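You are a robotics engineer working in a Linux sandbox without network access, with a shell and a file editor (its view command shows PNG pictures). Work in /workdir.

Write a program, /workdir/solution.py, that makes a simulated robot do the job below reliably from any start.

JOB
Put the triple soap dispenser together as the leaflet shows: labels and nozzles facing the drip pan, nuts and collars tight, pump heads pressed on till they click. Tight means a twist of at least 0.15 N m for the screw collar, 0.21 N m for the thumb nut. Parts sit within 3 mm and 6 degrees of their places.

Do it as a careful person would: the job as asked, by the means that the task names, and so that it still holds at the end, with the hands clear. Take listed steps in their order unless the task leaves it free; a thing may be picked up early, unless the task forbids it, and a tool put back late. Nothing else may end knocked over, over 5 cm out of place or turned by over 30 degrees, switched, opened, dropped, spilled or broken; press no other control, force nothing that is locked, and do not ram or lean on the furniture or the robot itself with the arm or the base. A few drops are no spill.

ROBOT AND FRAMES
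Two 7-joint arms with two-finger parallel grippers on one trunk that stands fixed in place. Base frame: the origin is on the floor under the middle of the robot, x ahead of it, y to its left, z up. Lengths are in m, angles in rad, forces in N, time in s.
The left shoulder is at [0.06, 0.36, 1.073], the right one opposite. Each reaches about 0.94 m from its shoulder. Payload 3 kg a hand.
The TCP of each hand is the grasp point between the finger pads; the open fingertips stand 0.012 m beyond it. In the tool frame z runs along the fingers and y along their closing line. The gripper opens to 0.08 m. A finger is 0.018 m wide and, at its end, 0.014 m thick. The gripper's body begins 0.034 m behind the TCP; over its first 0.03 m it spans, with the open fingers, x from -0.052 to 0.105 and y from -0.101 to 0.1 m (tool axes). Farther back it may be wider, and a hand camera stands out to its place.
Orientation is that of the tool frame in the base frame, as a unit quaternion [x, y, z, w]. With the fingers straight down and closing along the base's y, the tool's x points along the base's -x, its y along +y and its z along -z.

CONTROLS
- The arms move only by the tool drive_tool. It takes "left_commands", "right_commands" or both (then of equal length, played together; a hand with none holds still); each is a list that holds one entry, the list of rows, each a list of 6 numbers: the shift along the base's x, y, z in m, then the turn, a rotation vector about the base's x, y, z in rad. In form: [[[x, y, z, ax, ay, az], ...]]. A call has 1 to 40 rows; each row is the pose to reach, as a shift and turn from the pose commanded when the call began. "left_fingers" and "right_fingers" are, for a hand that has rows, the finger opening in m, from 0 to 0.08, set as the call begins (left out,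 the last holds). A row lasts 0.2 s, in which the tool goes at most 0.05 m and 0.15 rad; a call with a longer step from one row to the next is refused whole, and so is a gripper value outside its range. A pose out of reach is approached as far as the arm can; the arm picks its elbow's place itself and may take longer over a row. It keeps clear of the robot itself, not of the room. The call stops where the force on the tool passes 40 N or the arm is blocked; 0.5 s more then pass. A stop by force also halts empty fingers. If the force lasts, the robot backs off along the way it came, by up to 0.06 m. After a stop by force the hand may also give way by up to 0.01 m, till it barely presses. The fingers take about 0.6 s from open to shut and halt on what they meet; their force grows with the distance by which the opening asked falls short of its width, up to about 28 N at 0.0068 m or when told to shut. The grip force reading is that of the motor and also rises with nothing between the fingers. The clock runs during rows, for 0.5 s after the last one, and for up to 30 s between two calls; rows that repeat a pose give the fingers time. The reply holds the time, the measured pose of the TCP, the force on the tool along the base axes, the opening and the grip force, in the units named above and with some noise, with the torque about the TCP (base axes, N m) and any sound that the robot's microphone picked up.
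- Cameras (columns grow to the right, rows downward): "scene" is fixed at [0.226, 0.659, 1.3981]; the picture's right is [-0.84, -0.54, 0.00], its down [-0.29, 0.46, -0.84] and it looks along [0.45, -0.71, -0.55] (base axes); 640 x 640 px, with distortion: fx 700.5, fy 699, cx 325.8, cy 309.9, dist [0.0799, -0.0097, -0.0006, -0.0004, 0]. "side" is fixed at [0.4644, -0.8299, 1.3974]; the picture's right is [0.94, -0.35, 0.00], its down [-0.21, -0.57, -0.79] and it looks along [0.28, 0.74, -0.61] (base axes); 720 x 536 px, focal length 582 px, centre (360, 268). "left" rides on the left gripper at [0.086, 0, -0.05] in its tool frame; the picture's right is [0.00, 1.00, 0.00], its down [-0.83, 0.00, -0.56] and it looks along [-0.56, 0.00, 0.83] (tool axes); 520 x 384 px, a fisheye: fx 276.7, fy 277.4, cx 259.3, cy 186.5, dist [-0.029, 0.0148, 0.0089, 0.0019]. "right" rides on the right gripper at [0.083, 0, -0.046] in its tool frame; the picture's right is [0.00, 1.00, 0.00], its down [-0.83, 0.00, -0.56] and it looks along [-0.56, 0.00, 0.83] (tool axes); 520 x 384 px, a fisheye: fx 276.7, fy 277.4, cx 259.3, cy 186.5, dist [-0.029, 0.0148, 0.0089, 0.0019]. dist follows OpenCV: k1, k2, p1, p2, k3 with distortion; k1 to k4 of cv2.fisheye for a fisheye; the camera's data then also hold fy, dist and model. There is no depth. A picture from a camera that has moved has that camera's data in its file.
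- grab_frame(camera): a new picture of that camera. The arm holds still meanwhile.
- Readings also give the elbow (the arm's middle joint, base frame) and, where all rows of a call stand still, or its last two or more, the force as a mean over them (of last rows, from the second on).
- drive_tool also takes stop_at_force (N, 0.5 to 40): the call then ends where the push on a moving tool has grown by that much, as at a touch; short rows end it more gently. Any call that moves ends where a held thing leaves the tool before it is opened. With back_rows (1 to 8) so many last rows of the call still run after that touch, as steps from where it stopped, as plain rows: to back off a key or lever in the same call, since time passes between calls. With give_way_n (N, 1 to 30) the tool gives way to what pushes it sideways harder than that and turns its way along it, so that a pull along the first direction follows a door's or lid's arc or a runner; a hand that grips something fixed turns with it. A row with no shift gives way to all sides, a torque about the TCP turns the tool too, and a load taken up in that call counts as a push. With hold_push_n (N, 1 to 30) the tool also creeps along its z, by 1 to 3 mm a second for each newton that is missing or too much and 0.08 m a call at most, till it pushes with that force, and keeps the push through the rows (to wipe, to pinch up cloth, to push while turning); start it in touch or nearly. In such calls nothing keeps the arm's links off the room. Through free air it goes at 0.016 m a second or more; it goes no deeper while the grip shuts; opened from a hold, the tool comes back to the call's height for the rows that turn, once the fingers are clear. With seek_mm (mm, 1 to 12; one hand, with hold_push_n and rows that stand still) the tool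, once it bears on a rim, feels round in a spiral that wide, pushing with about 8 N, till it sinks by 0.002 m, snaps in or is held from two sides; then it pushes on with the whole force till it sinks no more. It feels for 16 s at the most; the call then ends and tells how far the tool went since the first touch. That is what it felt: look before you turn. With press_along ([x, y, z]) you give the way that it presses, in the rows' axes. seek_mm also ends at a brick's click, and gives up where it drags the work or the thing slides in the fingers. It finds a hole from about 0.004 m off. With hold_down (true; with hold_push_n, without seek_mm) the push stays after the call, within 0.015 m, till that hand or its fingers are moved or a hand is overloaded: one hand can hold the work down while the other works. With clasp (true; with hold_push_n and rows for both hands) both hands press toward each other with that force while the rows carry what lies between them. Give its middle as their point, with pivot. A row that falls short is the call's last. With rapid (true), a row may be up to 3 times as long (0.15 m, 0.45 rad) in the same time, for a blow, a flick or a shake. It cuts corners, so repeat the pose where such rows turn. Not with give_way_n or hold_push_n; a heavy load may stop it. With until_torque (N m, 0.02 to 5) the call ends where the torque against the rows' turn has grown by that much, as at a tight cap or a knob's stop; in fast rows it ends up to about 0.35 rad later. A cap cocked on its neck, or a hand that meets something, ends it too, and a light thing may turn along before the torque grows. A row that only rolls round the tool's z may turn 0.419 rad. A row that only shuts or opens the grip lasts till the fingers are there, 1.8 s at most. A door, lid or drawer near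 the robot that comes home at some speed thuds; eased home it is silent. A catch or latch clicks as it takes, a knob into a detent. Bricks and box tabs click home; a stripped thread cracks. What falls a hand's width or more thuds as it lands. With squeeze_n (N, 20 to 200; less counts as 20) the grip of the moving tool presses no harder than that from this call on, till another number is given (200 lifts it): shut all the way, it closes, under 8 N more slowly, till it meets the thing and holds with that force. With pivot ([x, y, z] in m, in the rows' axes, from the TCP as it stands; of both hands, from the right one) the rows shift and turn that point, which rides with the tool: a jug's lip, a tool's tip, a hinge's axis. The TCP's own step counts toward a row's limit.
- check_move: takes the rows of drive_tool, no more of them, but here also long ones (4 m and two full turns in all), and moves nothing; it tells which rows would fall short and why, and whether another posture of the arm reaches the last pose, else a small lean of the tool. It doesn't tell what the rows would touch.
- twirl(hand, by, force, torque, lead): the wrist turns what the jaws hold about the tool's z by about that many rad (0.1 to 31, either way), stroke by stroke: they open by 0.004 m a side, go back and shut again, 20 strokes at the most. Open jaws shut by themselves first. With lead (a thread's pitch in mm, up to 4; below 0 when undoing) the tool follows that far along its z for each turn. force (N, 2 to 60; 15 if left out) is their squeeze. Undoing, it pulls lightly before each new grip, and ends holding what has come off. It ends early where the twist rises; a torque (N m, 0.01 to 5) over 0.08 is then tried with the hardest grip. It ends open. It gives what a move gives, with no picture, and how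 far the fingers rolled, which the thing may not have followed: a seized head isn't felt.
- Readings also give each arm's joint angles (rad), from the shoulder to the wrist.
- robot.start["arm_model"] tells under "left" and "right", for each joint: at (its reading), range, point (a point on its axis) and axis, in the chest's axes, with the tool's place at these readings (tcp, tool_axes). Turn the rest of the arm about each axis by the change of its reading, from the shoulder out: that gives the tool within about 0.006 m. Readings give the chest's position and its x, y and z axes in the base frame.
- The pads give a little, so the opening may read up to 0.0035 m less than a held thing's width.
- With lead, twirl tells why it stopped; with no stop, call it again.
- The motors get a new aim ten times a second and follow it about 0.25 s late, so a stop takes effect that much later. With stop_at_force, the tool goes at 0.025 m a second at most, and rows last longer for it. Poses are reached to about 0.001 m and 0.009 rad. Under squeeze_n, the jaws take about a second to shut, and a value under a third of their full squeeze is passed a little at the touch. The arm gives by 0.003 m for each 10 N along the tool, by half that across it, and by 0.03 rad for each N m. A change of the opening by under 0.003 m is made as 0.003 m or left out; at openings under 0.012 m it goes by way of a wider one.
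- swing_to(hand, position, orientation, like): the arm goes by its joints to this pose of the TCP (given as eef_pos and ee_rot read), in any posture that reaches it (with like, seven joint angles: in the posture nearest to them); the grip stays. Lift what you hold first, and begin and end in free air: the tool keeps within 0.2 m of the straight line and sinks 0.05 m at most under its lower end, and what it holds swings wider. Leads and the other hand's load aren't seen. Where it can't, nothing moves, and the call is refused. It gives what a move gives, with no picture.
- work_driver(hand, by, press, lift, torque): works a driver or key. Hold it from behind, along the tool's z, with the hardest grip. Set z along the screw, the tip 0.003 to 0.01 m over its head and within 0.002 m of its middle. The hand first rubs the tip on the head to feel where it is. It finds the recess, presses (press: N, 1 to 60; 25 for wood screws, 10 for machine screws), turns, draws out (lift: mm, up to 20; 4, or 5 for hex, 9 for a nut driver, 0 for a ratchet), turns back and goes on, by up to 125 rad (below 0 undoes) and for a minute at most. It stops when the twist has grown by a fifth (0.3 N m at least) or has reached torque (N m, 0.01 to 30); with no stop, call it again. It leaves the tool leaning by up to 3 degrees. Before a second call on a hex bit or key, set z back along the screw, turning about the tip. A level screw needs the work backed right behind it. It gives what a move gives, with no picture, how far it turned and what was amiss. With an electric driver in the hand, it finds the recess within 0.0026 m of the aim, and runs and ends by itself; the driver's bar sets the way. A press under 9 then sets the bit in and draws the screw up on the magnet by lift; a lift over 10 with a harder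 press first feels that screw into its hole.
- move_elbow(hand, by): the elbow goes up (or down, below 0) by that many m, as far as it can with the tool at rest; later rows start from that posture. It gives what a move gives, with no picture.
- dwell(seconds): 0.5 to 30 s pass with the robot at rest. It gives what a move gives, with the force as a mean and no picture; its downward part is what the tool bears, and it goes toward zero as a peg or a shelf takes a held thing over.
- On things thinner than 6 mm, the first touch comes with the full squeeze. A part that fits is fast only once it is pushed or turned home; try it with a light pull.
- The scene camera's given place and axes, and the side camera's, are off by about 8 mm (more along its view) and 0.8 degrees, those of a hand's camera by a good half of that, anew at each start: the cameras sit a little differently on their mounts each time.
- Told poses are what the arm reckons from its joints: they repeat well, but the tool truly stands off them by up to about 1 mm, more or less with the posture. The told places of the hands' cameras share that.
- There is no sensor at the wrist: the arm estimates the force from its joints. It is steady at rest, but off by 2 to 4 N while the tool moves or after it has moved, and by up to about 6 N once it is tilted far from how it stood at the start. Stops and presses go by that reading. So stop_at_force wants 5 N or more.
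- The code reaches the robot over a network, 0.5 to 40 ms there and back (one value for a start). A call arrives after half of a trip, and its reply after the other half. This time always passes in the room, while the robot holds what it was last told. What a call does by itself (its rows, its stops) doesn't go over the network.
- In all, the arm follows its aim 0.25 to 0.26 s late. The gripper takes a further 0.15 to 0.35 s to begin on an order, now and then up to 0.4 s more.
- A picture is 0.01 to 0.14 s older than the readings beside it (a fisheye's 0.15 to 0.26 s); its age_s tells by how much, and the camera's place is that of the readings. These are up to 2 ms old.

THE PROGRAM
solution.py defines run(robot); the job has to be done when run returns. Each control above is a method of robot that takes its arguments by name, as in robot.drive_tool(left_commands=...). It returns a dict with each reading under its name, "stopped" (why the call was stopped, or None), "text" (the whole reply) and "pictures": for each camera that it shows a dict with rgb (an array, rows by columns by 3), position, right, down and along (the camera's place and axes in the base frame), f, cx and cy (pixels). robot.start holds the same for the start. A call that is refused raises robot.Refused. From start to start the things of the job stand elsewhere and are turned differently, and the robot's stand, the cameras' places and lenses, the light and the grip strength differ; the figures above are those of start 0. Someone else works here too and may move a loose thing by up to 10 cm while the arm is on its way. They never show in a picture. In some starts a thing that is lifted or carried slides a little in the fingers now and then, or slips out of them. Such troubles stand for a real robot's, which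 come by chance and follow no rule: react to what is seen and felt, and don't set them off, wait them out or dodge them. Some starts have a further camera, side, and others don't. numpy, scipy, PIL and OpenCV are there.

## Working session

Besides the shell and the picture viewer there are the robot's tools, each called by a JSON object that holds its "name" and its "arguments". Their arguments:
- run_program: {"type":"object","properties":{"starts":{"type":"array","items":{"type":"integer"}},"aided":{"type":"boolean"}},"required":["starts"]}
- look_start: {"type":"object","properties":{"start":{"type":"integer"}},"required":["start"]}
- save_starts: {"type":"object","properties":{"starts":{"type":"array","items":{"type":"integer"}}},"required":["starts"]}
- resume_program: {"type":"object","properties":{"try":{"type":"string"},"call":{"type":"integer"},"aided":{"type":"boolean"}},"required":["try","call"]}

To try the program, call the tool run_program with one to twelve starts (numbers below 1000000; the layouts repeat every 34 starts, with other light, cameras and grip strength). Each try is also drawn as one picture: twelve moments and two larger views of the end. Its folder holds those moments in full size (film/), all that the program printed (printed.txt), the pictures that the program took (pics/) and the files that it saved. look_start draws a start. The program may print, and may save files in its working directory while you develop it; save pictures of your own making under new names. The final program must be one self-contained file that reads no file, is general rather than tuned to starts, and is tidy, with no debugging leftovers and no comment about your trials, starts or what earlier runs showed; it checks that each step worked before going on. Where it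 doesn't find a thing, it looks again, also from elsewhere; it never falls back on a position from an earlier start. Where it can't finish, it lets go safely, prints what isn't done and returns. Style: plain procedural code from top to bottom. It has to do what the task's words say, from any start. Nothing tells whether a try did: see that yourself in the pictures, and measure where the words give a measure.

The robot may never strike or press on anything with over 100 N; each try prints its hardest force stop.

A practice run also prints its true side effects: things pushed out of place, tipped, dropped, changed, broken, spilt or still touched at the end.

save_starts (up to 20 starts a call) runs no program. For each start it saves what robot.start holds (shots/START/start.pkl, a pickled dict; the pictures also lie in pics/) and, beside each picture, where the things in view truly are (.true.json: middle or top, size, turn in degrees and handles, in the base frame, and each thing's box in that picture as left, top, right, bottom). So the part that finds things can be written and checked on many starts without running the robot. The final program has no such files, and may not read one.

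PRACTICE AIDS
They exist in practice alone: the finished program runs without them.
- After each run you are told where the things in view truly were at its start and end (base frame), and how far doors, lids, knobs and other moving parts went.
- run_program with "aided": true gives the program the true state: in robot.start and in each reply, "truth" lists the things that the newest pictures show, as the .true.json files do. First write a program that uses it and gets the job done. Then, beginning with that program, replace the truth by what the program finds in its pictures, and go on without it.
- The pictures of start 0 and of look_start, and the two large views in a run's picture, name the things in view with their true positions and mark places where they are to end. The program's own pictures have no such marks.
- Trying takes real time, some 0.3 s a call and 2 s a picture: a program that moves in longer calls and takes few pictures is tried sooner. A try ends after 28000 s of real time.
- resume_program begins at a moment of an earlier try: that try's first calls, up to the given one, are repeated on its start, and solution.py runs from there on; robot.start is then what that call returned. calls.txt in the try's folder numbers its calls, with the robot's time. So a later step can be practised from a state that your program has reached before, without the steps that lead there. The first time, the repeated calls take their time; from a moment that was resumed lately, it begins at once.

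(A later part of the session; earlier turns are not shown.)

```bash
cd /workdir; cat src/f_plan.py
```

```text
# ---------------------------------------------------------------- keeping clear

HAND_SKIN = surface_points(HAND_SOLIDS, 0.008)
WRIST_SKIN = 0.06 * unit(surface_points(np.array([box(1, 1, 1)]), 0.5))
NEAR = 0.02


@functools.cache
def finger_skin(width):
    return surface_points(finger_solids(width), 0.004)


def room_around(points, things):
    """The distance of each point from the nearest thing, up to NEAR."""
    room = np.full(len(points), NEAR)
    low, high = points.min(0) - NEAR, points.max(0) + NEAR
    for thing in things:
        solids, place = SHAPES[thing['kind']]['solids'], thing['pose']
        centres, halves = apply(place, solids[:, :3]), solids[:, 3:6] @ abs(place[:3, :3].T)
        near = ((centres + halves > low) & (centres - halves < high)).all(1)
        for solid, centre, half in zip(solids[near], centres[near], halves[near]):
            close = np.flatnonzero(abs(points[:, 2] - centre[2]) < half[2] + NEAR)
            close = close[(abs(points[close, :2] - centre[:2]) < half[:2] + NEAR).all(1)]
            if len(close):
                local = (points[close] - place[:3, 3]) @ place[:3, :3]
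                room[close] = np.minimum(room[close], distance_to(solid[None], local))
    return room


def tightness(hand, tool, width, things, load=None):
    """From 0, where the hand and its load have plenty of room, to 1 and more, where they would touch something."""
    fingers = apply(tool, finger_skin(round(width, 3)))
    body = np.vstack([apply(tool, HAND_SKIN), wrist_point(hand, tool) + WRIST_SKIN])
    room = room_around(np.vstack([fingers, body] + ([] if load is None else [apply(tool, load)])), things)
    fingers, body, carried = np.split(room, [len(fingers), len(fingers) + len(body)])
    return max(0, (0.006 - fingers.min()) / 0.005, (0.016 - body.min()) / 0.014, (0.006 - carried.min(initial=1)) / 0.005) / state['leeway']


def is_clear(hand, poses, width, things, load=None, limit=1.0):
    return all(tightness(hand, tool, width, things, load) < limit for tool in poses)


def along_line(tool, shift):
    count = int(np.ceil(np.linalg.norm(shift) / 0.012))
    return [shifted(tool, shift * (i + 1) / count) for i in range(count)]


def way_out(hand, tool, width, things, load=None, length=0.06):
    """A pose with free air above it to which the hand can draw back from this one, or None."""
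    back = -tool[:3, 2]
    directions = [UP] if back[2] > 0.999 else [back, UP, unit(UP + back)] if load is None else [UP, unit(UP + back), back]
    for shift in [length * direction for direction in directions] + [0.09 * back]:
        poses = along_line(tool, shift)
        if in_reach(hand, poses[-1]) and is_clear(hand, poses + along_line(poses[-1], 0.07 * UP), width, things, load):
            return poses[-1]
    return None


def drawn_in(hand, tool):
    """The pose, moved toward the shoulder as far as the arm needs."""
    for _ in range(60):
        if stretch(hand, tool) < LONGEST_STRETCH - 0.008:
            break
        tool = shifted(tool, 0.004 * unit((SHOULDER[hand] - tool[:3, 3]) * (1, 1, 0)))
    return tool


def raised(hand, tool, height):
    return drawn_in(hand, shifted(tool, (height - tool[2, 3]) * UP)) if height > tool[2, 3] else tool


def route(hand, start, end, width, things, load=None):
    """The corners of a way from start to end that passes over everything with room to spare.

    A hand that leans far at either end comes upright on the way, which keeps the wrist from flipping."""
    stops = [start, end]
    if max(start[2, 2], end[2, 2]) > -0.87:
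        straight = between(hand, start, end, 0.03)
        halfway = straight[len(straight) // 2]
        stops.insert(1, drawn_in(hand, pose(halfway[:3, 3], swing(halfway[:3, 2], -UP) @ halfway[:3, :3])))
    height = min(start[2, 3], end[2, 3]) if load is not None else TABLE_HEIGHT + 0.18
    while height < 1.2:
        corners = [raised(hand, tool, height) for tool in stops]
        poses = [tool for leg in zip(corners, corners[1:]) for tool in between(hand, *leg, 0.012, 0.07)]
        if is_clear(hand, corners[:1] + poses, width, things, load, 0.01):
            break
        height += 0.02
    return [raised(hand, tool, height + 0.015) for tool in stops] + [end]


# ---------------------------------------------------------------- ways to grip

ROUND = ('nut', 'collar', 'pump')


def grips_at(point, width, yaws, leans, cost=0.0, backs=(0,), spare=0.014, top=UP, rough=False):
    """Grips on a part in its own frame, from the side that is on top; the fingers lean about the line along which they close.

    A rough grip only serves to bring the part to a spare place."""
    return [dict(tool=pose(point, swing(UP, unit(np.array(top))) @ downward(*np.radians([yaw, lean]))) @ pose((0, 0, -back)), width=width,
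                 open=min(0.08, max(0.018, width + spare)), release=max(0.013, width + 0.008), cost=cost + 40 * back, rough=rough)
            for yaw in yaws for lean in leans for back in backs]


def make_grips():
    around, both = range(0, 360, 15), (0, 12, -12, 24, -24, 35, -35)
    steep, level, under = (45, -45, 57, -57), (90, -90), (135, -135, 147, -147, 180)
    grips = {
        'flask': grips_at((0, 0, 0.1085), 0.0255, around, both)
        + grips_at((0, 0, 0.1075), 0.0255, around, steep + (80, -80), 0.3, (0, 0.005))
        + grips_at((0, 0, 0.082), 0.048, range(0, 360, 90), steep, backs=(0.008, 0.014))
        + [grip for z in (0.02, 0.045, 0.07)
           for grip in grips_at((0, 0, z), 0.048, range(0, 360, 90), (90, -90, 110, -110), 6 * abs(z - 0.045), (0.008,))]
        + [grip for z in (0.012, 0.025) for grip in grips_at((0, 0, z), 0.048, range(0, 360, 90), (125, -125, 140, -140), 0.3, (0.008,))],
        'pump': grips_at((0, 0, 0.0165), 0.0135, around, both + steep, backs=(0, 0.004, 0.007))
        + grips_at((0, 0, -0.014), 0.0145, (0, 180), level + (70, -70, 110, -110), 0.2, (0.004, 0.007))
        + grips_at((0, 0, 0.0015), 0.003, (90, 270), both + steep, backs=(0.021,), top=(1, 0, 0), rough=True),
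        'collar': grips_at((0, 0, 0.015), 0.0353, around, both + steep, backs=(0, 0.003))
        + grips_at((0, 0, 0.0085), 0.0353, (0, 180), level) + grips_at((0, 0, 0.002), 0.0353, around, under, backs=(0, 0.003))
        + grips_at((0, 0, 0.0085), 0.017, (90, 270), both + steep, 0.3, (0, 0.005), top=(1, 0, 0), rough=True),
        'nut': grips_at((0, 0, 0.015), 0.0273, around, both + steep, backs=(0, 0.003)) + grips_at((0, 0, 0.014), 0.0273, (0, 180), steep, backs=(0.006,))
        + grips_at((0, 0, 0.012), 0.0273, (0, 180), level, backs=(0.001,)) + grips_at((0, 0, 0.004), 0.0273, around, under, backs=(0.003, 0.006))
        + grips_at((0, 0, 0.0087), 0.0175, (90, 270), both + steep, 0.3, (0.002, 0.006), top=(1, 0, 0), rough=True),
        'head': grips_at((0, 0, 0.015), 0.0233, [a + b for a in (0, 180) for b in (0, 15, -15, 28, -28)], both + steep, backs=(0, 0.003, 0.007, 0.01))
        + [grip for y in (0, 0.004, -0.004)
           for grip in grips_at((-0.02, y, 0.015), 0.0628, (90, 270), both + steep + (18, -18, 30, -30), 0.1 + 100 * abs(y), (0, 0.003, 0.006))]
        + [grip for x in (-0.026, -0.04) for grip in grips_at((x, 0, 0.019), 0.0084, (0, 180), both + steep, 0.4, (0, 0.005))]
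        + [grip for y in (0, 0.003, -0.003, 0.006, -0.006) for z, leans in ((0.016, steep + level), (0.009, under))
           for grip in grips_at((-0.02, y, z), 0.0628, (85, 95, 265, 275), leans, 0.3, (0.007, 0.009, 0.011))]
        + [grip for y in (0, 0.004, -0.004)
           for grip in grips_at((-0.0195, y, 0.018), 0.0628, (90, 270), both + steep, 0.3, (0.003, 0.006), top=(0.22, 0, 1), rough=True)]
        + [grip for side in (1, -1)
           for grip in grips_at((0, 0, 0.0098), 0.0195, (0, 180), both + steep, 0.3, (0.004, 0.008), top=(0, side, 0), rough=True)],
        'grate': grips_at((0, 0, 0.028), 0.0052, (90, 270), both),
        'pan': [grip for x in (-0.0235, 0.0235) for y in (0, 0.025, -0.025)
                for grip in grips_at((x, y, 0.019), 0.0023, (90, 270), both[:5], 8 * abs(y), spare=0.02)],
        'bar': [grip for y in (0, 0.035, -0.035) for grip in grips_at((0, y, 0.006), 0.0438, (90, 270), both, 3 * abs(y), (0, 0.007))]
        + [grip for y, width, cost in ((0.035, 0.0406, 0.3), (0.1147, 0.06, 1.5)) for side in (1, -1)
           for grip in grips_at((0, side * y, 0.008), width, (0, 180), (0, 6, -6, 12, -12, 18, -18, -23, -26, -30), cost, spare=0.0154, rough=True)]}
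    for kind in ('collar', 'nut', 'head'):
        grips[kind] += [dict(grip, open=grip['width'] + 0.006, release=grip['width'] + 0.006, cost=grip['cost'] + 0.4) for grip in grips[kind]]
    for kind in ('flask', 'pump', 'collar', 'nut', 'head', 'grate'):
        grips[kind] = [grip for grip in grips[kind] if distance_to(
            SHAPES[kind]['solids'], apply(grip['tool'], np.vstack([finger_skin(grip['release']), HAND_SKIN[HAND_SKIN[:, 2] > -0.05]]))).min() > 0.001]
    return grips


GRIPS = make_grips()


def strain(hand, tools):
    """How awkward poses are for the arm: the lean, and the nearness to its limits. Infinite out of reach."""
    lean = np.arccos(np.clip(-tools[..., 2, 2], -1, 1))
    bend = wrist_bend(hand, tools)
    cost = (lean + 10 * np.maximum(0, stretch(hand, tools) - 0.685) + 0.3 * np.maximum(0, abs(wrist_roll(hand, tools)) - 2)
            + 3 * np.maximum(0, 0.4 - bend))
    return np.where(in_reach(hand, tools) & (lean < 1.05) & (bend > 0.2), cost, np.inf)


def plan_grip(hand, tool, grip, part, things, pull):
    """How to reach a grip and lift the part out with it, or None if something is in the way."""
    tight = tightness(hand, tool, grip['open'], things)
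    if tight >= 1:
        return None
    lifted = shifted(tool, pull * UP)
    load = apply(np.linalg.inv(grip['tool']), SKIN[part['kind']])
    if not in_reach(hand, lifted) or not is_clear(hand, [tool] + along_line(tool, pull * UP), grip['width'], things):
        return None
    hover, out = way_out(hand, tool, grip['open'], things), way_out(hand, lifted, grip['width'], things, load, 0.024)
    return None if hover is None or out is None else dict(tool=tool, hover=hover, lifted=lifted, out=out, cost=0.5 * tight)


def free_height(part):
    """How far the part has to rise to come free of what is around it."""
    skin, things = apply(part['pose'], SKIN[part['kind']]), obstacles(part)
    return next((height for height in np.arange(0.008, 0.13, 0.002)
                 if all(room_around(skin + (height + more) * UP, things).min() > 0.0006 for more in (-0.003, 0.002, 0.007, 0.012))), 0.13)


def grip_strains(kind, places):
    """The strain for each hand, each of the part's places and each grip; poses that have failed count extra."""
    tools = np.array(places)[:, None] @ np.array([grip['tool'] for grip in GRIPS[kind]])
    costs = np.array([strain(hand, tools) for hand in HANDS])
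    for hand, failed in state['setbacks']:
        nearness = np.linalg.norm((tools - failed)[..., :3, :] * (1, 1, 1, 25), axis=(-2, -1))
        costs[HANDS.index(hand)] += 0.5 * np.maximum(0, 1 - nearness)
    return costs


def plan_transfer(part, goals, known, budget=3.0):
    """The best hand and grip for taking a part to one of the goals, or None. Known keeps the grips looked into so far."""
    things, grips = obstacles(part), GRIPS[part['kind']]
    costs = (grip_strains(part['kind'], [part['pose']]) + grip_strains(part['kind'], [goal['pose'] for goal in goals])
             + [grip['cost'] for grip in grips] + [[goal['cost']] for goal in goals])

    def look_into(hand, place, grip):
        tool = place @ grip['tool']
        key = hand, grip['open'], (tool.round(4) + 0).tobytes()
        if key not in known:
            rise = known.setdefault(place[:3, 2:].round(4).tobytes(), [])
            rise[:] = rise or [free_height(dict(part, pose=place))]
            known[key] = plan_grip(hand, tool, grip, part, things, rise[0])
        return known[key]

    best = dict(cost=budget)
    for h, g, i in zip(*np.unravel_index(np.argsort(costs, axis=None), costs.shape)):
        hand, goal, grip, cost = HANDS[h], goals[g], grips[i], costs[h, g, i]
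        if cost > best['cost'] - 0.1:
            break
        pick = (goal['spare'] or not grip['rough']) and look_into(hand, part['pose'], grip)
        place = pick and cost + pick['cost'] < best['cost'] and look_into(hand, goal['pose'], dict(grip, open=grip['release']))
        if place and cost + pick['cost'] + place['cost'] < best['cost']:
            best = dict(cost=cost + pick['cost'] + place['cost'], part=part, hand=hand, grip=grip, goal=goal, pick=pick, place=place)
    return best if 'hand' in best else None


def spare_places(part):
    """Free places where the part can be set down, upright or as it lies, to be gripped anew."""
    kind, mat = part['kind'], state['mat']['pose']
    rotations = [] if kind == 'pump' else [np.eye(3)]
    if part['pose'][2, 2] < (0.99 if kind == 'head' else 0.7):
        rotations.append(part['pose'][:3, :3])
    if part['pose'][2, 2] < -0.7:
        rotations += [rest_rotation(rest) for rest in TUMBLES.get(kind, [])[:-1]]
    spots = [*itertools.product([-0.15], np.arange(-0.13, 0.34, 0.035)), *itertools.product((-0.07, 0.0), (0.22, 0.27, 0.32)),
             *itertools.product((-0.15, -0.08), (-0.46, 0.46)), *itertools.product([-0.182], (-0.3, 0.06, 0.13, 0.2, 0.3))]
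    things, places = scenery(part), []
    for rotation, (x, y), yaw in itertools.product(rotations, spots, range(0, 360, 180 if kind in ('pan', 'grate') else 45)):
        place = mat @ pose((x, y, 0), turn(UP, np.radians(yaw)) @ rotation) @ pose(-SHAPES[kind]['solids'][0, :3])
        skin = apply(place, SKIN[kind])
        ground = ground_height(skin)
        lift = (ground[0] - skin[:, 2].min()) * UP
        if np.ptp(ground) == 0 and room_around(skin[::3] + lift, things).min() > 0.008:
            places.append(shifted(place, lift))
    return places


def plan_parking(bar):
    """How to take the bar from behind the base, if possible onto the supports that the grate has left. None if there is no way."""
    choices = [[state['mat']['pose'] @ pose((-0.163, y, 0.01), turn(UP, np.radians(yaw))) for yaw in yaws]
               for y, yaws in ((-0.099, (-7, 173)), (-0.033, (0, 180)))] + [spare_places(bar)]
    known = {}
    for places in choices:
        goals = [dict(pose=place, spare=True, cost=0) for place in places if room_around(apply(place, SKIN['bar']), known_parts(bar)).min() > 0.002]
        plan = goals and plan_transfer(bar, goals, known, 5.5)
        if plan:
            return plan
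    return None


def plan_detour(part, goals, known, budget):
    """The first of the transfers that take a part to one of the goals by way of spare places, or None."""
    kind = part['kind']
    places = [place for place in spare_places(part) if gap(place, part['pose'])[0] > 0.01 or gap(place, part['pose'])[1] > 0.5]
    if not places:
        return None
    goals = goals + [dict(pose=place, spare=True, cost=1.2 * (2 - place[2, 2])) for place in places if place[2, 2] > part['pose'][2, 2] + 0.4]
    last = grip_strains(kind, [goal['pose'] for goal in goals]) + [[goal['cost']] for goal in goals]
    least = (grip_strains(kind, places) + last.min(1, keepdims=True)).min((0, 2))
    stops = [dict(pose=place, spare=True, cost=cost + 0.3 * gap(place, goals[0]['pose'])[0]) for place, cost in zip(places, least)]
    best = None
    for _ in range(8):
        plan = plan_transfer(part, stops, known, best['cost'] if best else budget)
        if plan is None:
            break
        onward = plan_transfer(dict(part, pose=plan['goal']['pose']), goals, known, 5.5)
        plan['cost'] += (onward['cost'] if onward else 7) - plan['goal']['cost']
        plan['goal']['cost'] = np.inf
        if plan['cost'] < (best['cost'] if best else budget):
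            best = plan
    return best


def plan_move(part, goals):
    """How to take the part to one of the goals, directly or by a detour. None if there is no way."""
    known = {}
    direct = plan_transfer(part, goals, known)
    detour = (direct is None or direct['cost'] > 1.5) and plan_detour(part, goals, known, direct['cost'] - 0.7 if direct else 11)
    return dict(detour, cost=detour['cost'] + 0.7) if detour else direct


def plan_clearing(part):
    """How to take the nearest loose thing out of the way of a part that can't be gripped, or None."""
    def distance(other):
        return np.linalg.norm(middle(other) - middle(part))

    for other in sorted(known_parts(part), key=distance):
        if not other['mounted'] and other['kind'] not in ('pump', 'bar') and distance(other) < 0.13:
            places = [place for place in spare_places(other) if distance(dict(other, pose=place)) > 0.16]
            plan = places and plan_transfer(other, [dict(pose=place, spare=True, cost=gap(place, other['pose'])[0]) for place in places], {}, 4)
            if plan:
                return plan
    return None


def goals_at(kind, support, offset):
    """The poses, all equally right, in which a part sits at that offset from its support."""
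    step = 15 if kind in ROUND else 360 if kind in ('flask', 'head') else 180
    level = state['base']['pose'][:3, :3]
    return [dict(pose=pose(support['pose'][:3, 3] + level @ offset, level @ turn(UP, np.radians(yaw))), spare=False, cost=0)
            for yaw in range(0, 360, step)]
```

```bash
cd /workdir; cat src/g_look.py
```

```text
# ---------------------------------------------------------------- getting about and looking

PARKED = {hand: pose((0.45, 0.5 * SIDE[hand], 1.08), downward()) for hand in HANDS}

# Places of the hand for the first pictures, in the mat's x and y, and its height, yaw and lean.
SURVEY = {'left': [(-0.125, 0.03, 0.23, 0, 0), (-0.045, 0.1, 0.23, -1.57, 0), (-0.045, 0.38, 0.27, -1.57, 0),
                   (-0.005, 0.3, 0.27, -3.14, 0), (-0.125, 0.32, 0.27, 0, -0.2), (-0.065, 0.2, 0.27, 1.27, 0)],
          'right': [(-0.125, -0.03, 0.23, 0, 0), (-0.045, -0.1, 0.23, 1.57, 0), (-0.045, -0.35, 0.23, 1.57, 0),
                    (-0.005, -0.25, 0.25, 3.14, 0), (-0.125, -0.32, 0.25, 0, -0.2), (-0.065, -0.15, 0.25, -1.27, 0)]}


def look(hand):
    call('dwell', seconds=0.5)
    picture = state['robot'].grab_frame(camera=hand)['pictures'][hand]
    return make_view(hand, picture, tool_pose(hand), opening(hand))


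def shift_world(change):
    for thing in (state['mat'], state['base'], *state['parts']):
        if thing['pose'] is not None:
            thing['pose'] = change @ thing['pose']


def use(hand):
    """Parks the other hand and takes on this arm's reckoning of where things are. Returns how that shifts them."""
    other = state['hand']
    shift = state['bias'][hand] - state['bias'][other]
    if other != hand:
        travel(other, PARKED[other])
        shift_world(pose(shift))
        state['hand'] = hand
    return shift


def bump(hand, reason):
    """The mishap of meeting something unforeseen, after which the base and the parts nearby are looked for anew."""
    state['setbacks'].append((hand, tool_pose(hand)))
    state['base doubted'] = True
    for part in known_parts():
        if not part['mounted'] and part['kind'] != 'pump' and np.linalg.norm((middle(part) - tool_pose(hand)[:3, 3])[:2]) < 0.15:
            part.update(lost=True, fallen=True)
    return Mishap(reason)


def check_arrival(hand, target):
    distance, angle = gap(tool_pose(hand), target)
    if distance > 0.005 or angle > 0.05:
        note('SHORT', hand, 1000 * (tool_pose(hand) - target)[:3, 3], angle, stretch(hand, target), wrist_roll(hand, target), str(state['readings'][hand + '_joint angles']), state['readings']['text'][:300].replace('\n', ' '))  # DEV
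        state['setbacks'].append((hand, target))
        state['tangled'] = True
        raise Mishap('the arm fell short')


def wound_up(hand):
    """Whether the arm has fallen short, or its shoulder or wrist has flipped over."""
    joints = state['readings'][hand + '_joint angles']
    return state['tangled'] or abs(joints[0]) > 2.2 or joints[5] < 0


def unwind(hand):
    """Swings the arm, high above the table, back to its parking place and its usual posture."""
    tool = tool_pose(hand)
    note('UNWIND', hand, state['tangled'], bool(state['carrying']), str(state['readings'][hand + '_joint angles']))  # DEV
    move(hand, raised(hand, tool, PARKED[hand][2, 3]), pose((0.5, tool[1, 3], PARKED[hand][2, 3]), tool[:3, :3]))
    call('swing_to', hand=hand, position=PARKED[hand][:3, 3].tolist(), orientation=[0, 1, 0, 0], like=[0, -0.5, 0, 2.4, 0, 1.2, 0])
    forget_aim(hand)
    state['tangled'] = False


def pass_over(hand, target, width, things, go_to, load=None):
    """Takes the hand over the things to the target, corner by corner; it starts afresh once if the arm winds itself up."""
    for last_try in (False, True):
        if wound_up(hand):
            unwind(hand)
        for corner in route(hand, tool_pose(hand), target, width, things, load):
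            go_to(corner)
            if wound_up(hand) and not last_try:
                break
        else:
            break
    check_arrival(hand, target)


def travel(hand, target, fingers=None):
    """Takes the empty hand to the target, gently where it comes down low."""
    def go_to(corner):
        gently = {'stop_at_force': 10} if corner[2, 3] < min(state['aim'][hand][2, 3] - 0.005, TABLE_HEIGHT + 0.17) else {}
        stopped = move(hand, corner, fingers=fingers, **gently)
        if stopped:
            raise bump(hand, stopped)

    target = shifted(target, use(hand))
    pass_over(hand, target, max(opening(hand), fingers or 0), obstacles(), go_to)


def viewpoints(point, things, toward=None):
    """Hand poses from which the camera has a clear sight of the point, the easiest first."""
    found = []
    for hand, yaw, height, ahead in itertools.product(HANDS, np.radians(range(0, 360, 30)), (0.11, 0.16, 0.21), (0, -0.06, 0.05)):
        rotation = downward(yaw)
        tool = drawn_in(hand, pose(point + height * UP + ahead * rotation[:, 0], rotation))
        sight = apply(tool, CAMERA) - point
        across, down = abs(sight @ rotation[:, 1]), np.arctan2(sight @ rotation[:, 0], sight[2])
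        if in_reach(hand, tool) and across < 0.1 and 0.15 < down < 0.85 and (toward is None or unit(sight) @ toward > 0.35):
            hidden = any(hidden_by(SHAPES[thing['kind']]['solids'], apply(np.linalg.inv(thing['pose']), point[None]),
                                   apply(np.linalg.inv(thing['pose']), point + sight))[0] for thing in things)
            found.append((strain(hand, tool) + 3 * np.linalg.norm(sight) + 5 * across + hidden + 0.3 * (hand != state['hand']), hand, tool, unit(sight)))
    return sorted(found, key=lambda entry: entry[0])


def look_around(point, part, count, toward=None):
    """Pictures of a place from different sides, all with one hand's camera."""
    choices, views, sights = viewpoints(point, scenery(part), toward), [], []
    while len(views) < count and choices:
        choices.sort(key=lambda entry: entry[0] + sum(2 * max(0, entry[3] @ sight - 0.6) / 0.4 for sight in sights))
        _, hand, tool, sight = choices.pop(0)
        if tightness(hand, tool, 0.08, obstacles()) == 0 and tool[2, 3] > TABLE_HEIGHT + 0.15:
            travel(hand, tool, fingers=0.08)
            views.append(look(hand))
            sights.append(sight)
            choices = [entry for entry in choices if entry[1] == hand]
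    return views


def survey(hand):
    """Pictures of this hand's side of the table."""
    views = []
    for x, y, z, yaw, lean in SURVEY[hand]:
        use(hand)
        target = drawn_in(hand, state['mat']['pose'] @ pose((x, y, z), downward(yaw, lean)))
        move(hand, raised(hand, tool_pose(hand), min(target[2, 3], TABLE_HEIGHT + 0.24)), target, fingers=0.08)
        views.append(look(hand))
    return views


def check_base(part=None):
    """Looks whether the base has slid and follows it with the parts on it. Returns pictures that show the part too."""
    point = apply(state['base']['pose'], np.array([-0.03, 0, 0.06]))
    views = look_around(point if part is None else 0.4 * point + 0.6 * middle(part), part, 3)
    base, others = dict(state['base']), [state['mat'], *known_parts()]
    share = refit(base, views, others, (0.004, 0.004, 0.0003, 0.0001, 0.0001, 0.02))
    if share < 0.4:
        share, base = max((share, base), find_base(views, 'base'), key=lambda entry: entry[0])
    change = base['pose'] @ np.linalg.inv(state['base']['pose'])
    note('base', share, 1000 * (base['pose'] - state['base']['pose'])[:3, 3], np.degrees(change[1, 0]), base['pose'][:3, 3])  # DEV
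    if share > 0.3:
        for thing in (state['base'], *[other for other in state['parts'] if other['mounted']]):
            thing['pose'] = change @ thing['pose']
    state['base doubted'] = False
    return views


def take_note(part, found, views, needed):
    note('found', part['name'], found['score'], against_truth(found))  # DEV
    if found['score'] > needed:
        part.update(pose=found['pose'], lost=False)
        if part['kind'] in ROUND and abs(part['pose'][2, 2]) < 0.7:
            part['pose'] = part['pose'] @ pose(rotation=turn(UP, np.arctan2(part['pose'][2, 1], part['pose'][2, 0])))
        if part['kind'] == 'flask':
            forget_label(part)
            read_label(part, views)


def try_at(part, place, views):
    """The part as it fits best close to that place, with its score."""
    trial, others = dict(part, pose=place), scenery()
    chosen = best_views(trial, views, others)
    refit(trial, chosen, others, (0.004, 0.004, 0.004, 0.12, 0.12, 0.12))
    rate(trial, chosen, others)
    if part['fallen']:
        trial['score'] *= max(1, loneliness(trial, chosen))
    return trial


def find_in(views, parts):
    """Looks in the pictures for lost parts, first where they may be expected and then anywhere."""
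    expected = []
    for part in parts:
        expected.append([try_at(part, place, views) for place in (part['pose'], *part['haunts']) if place is not None])
        if expected[-1] and not part['fallen']:
            take_note(part, max(expected[-1], key=score_of), views, 0.42)
    for part, trials in zip(parts, expected):
        if part['lost']:
            found = max([search(part, views, scenery()), *trials], key=score_of)
            for ledge in LEDGES * part['fallen']:
                if found['score'] < 0.35:
                    found = max(found, search(part, views, scenery(), ledge), key=score_of)
            take_note(part, found, views, 0.31)
            if part['lost'] and found['score'] > 0.13:
                part['haunts'] = [found['pose'], *part['haunts'][:2]]


def look_closely(part, place):
    """Looks for a lost part around that place, and for others that were lost there."""
    point = middle(dict(part, pose=place))
    views = look_around(np.r_[point[:2], np.clip(point[2], TABLE_HEIGHT + 0.06, TABLE_HEIGHT + 0.14)], part, 3)
    if views:
        find_in(views, [other for other in state['parts'] if other is part or other['lost'] and other['pose'] is not None
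                        and np.linalg.norm(middle(other) - point) < 0.12])


def locate(part):
    """Looks for a lost part, where it may be expected and then all over the table."""
    visited = []
    for hand in (None, *sorted(HANDS, key=lambda hand: hand != state['hand'])):
        if part['lost'] and hand:
            find_in(survey(hand), [part])
        for place in (part['pose'], *part['haunts']):
            if part['lost'] and place is not None and all(np.linalg.norm((place - other)[:2, 3]) > 0.04 for other in visited):
                visited.append(place)
                look_closely(part, place)
    part['missing'] = part['lost']
    part['fallen'] |= part['lost']


def look_for_label(flask):
    """Looks at the faces of the flask that have not been seen, until it is clear which has the label."""
    for _ in range(2):
        unseen = [flask['pose'][:3, :3] @ turn(UP, face * np.pi / 2)[:, 0] for face in np.flatnonzero(flask['sureness'] == 0)]
        for inward in unseen:
            if not label_is_known(flask) and inward[2] < 0.5:
                read_label(flask, look_around(middle(flask) - 0.024 * inward, flask, 1, -inward))


def touch_down(hand):
    """Feels the height of the base or the mat, which pictures from above cannot tell, and sets the camera's mount by it."""
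    use(hand)
    base, things = state['base']['pose'], obstacles()
    spots = ([base @ pose((-0.062, y, 2 * PLATE[5])) for y in np.arange(-0.12, 0.13, 0.02)]
             + [state['mat']['pose'] @ pose((x, y, 0)) for x in (-0.16, -0.06, 0.03) for y in np.arange(-0.35, 0.36, 0.025)])
    tools = [spot @ pose(FINGERTIP * UP, downward(yaw)) for spot in spots for yaw in np.radians(range(0, 360, 90))]
    tools.sort(key=lambda tool: strain(hand, tool) + 3 * gap(tool, base)[0])
    tool = next((tool for tool in tools if is_clear(hand, along_line(shifted(tool, 0.07 * UP), -0.063 * UP), 0, things, limit=0.2)), None)
    if tool is None:
        raise Mishap('there is no free spot to touch')
    travel(hand, shifted(tool, 0.07 * UP), fingers=0)
    move(hand, shifted(tool, 0.024 * UP), step=0.02, stop_at_force=8)
    errors = [np.inf]
    for _ in range(4):
        if not move(hand, shifted(tool, -0.022 * UP), step=0.002, stop_at_force=6):
            break
        errors.append((tool_pose(hand) - tool)[2, 3])
        note('touch', hand, errors[-1], tool[:3, 3])  # DEV
        if abs(errors[-1] - errors[-2]) < 0.0008:
            state['mount'][hand][:3] -= errors[-1] * np.array([0, -0.559, 0.829])
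            state['bias'][hand] += errors[-1] * UP
            shift_world(pose(errors[-1] * UP))
            move(hand, shifted(tool, 0.07 * UP), step=0.02)
            return True
        move(hand, shifted(tool_pose(hand), 0.004 * UP))
    raise bump(hand, 'the fingers did not touch down where they should')


def first_sight(hand):
    """A picture that shows the base, and the base as it is found there."""
    for y in (0.1, -0.1, 0.25):
        move(hand, pose((0.55, y * SIDE[hand], 1.08), downward()), fingers=0.08)
        view = look(hand)
        learn_mat_colour(view)
        share, base = find_base([view], 'base on mat')
        note('first', share, base['pose'][:3, 3])  # DEV
        if share > 0.3:
            return view, base
    raise Mishap('the base is nowhere to be seen')


def get_bearings(hand):
    """Finds the base, calibrates this hand's camera and finds the parts on its side."""
    use(hand)
    view, base = first_sight(hand)
    if hand == HANDS[0]:
        state['mat']['pose'] = state['base']['pose'] = base['pose']
    views = [view] + survey(hand)
    state['mount'][hand] = calibrate_by_features(views)
    _, base = find_base(views[:3], 'base on mat')
    fit(base, views, [], (0.003, 0.003, 0.003, 0.001, 0.001, 0.01), (3, 2, 1.5), with_mount=True)
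    place = pose(base['pose'][:3, 3], levelling(base['pose'][:3, :3])[0] @ base['pose'][:3, :3])
    note('calibrated', place[:3, 3], state['mount'][hand])  # DEV
    if hand != HANDS[0]:
        state['bias'][hand] = (place - state['mat']['pose'])[:3, 3]
    shift_world(place @ np.linalg.inv(state['mat']['pose']))
    if hand == HANDS[0]:
        for name, holders in HOLDERS.items():
            for part, holder in zip(parts_named(name), holders):
                part.update(pose=place @ pose(holder), lost=name != 'pump')
    find_in(views, [part for part in state['parts'] if part['lost'] and part['side'] == hand])
```

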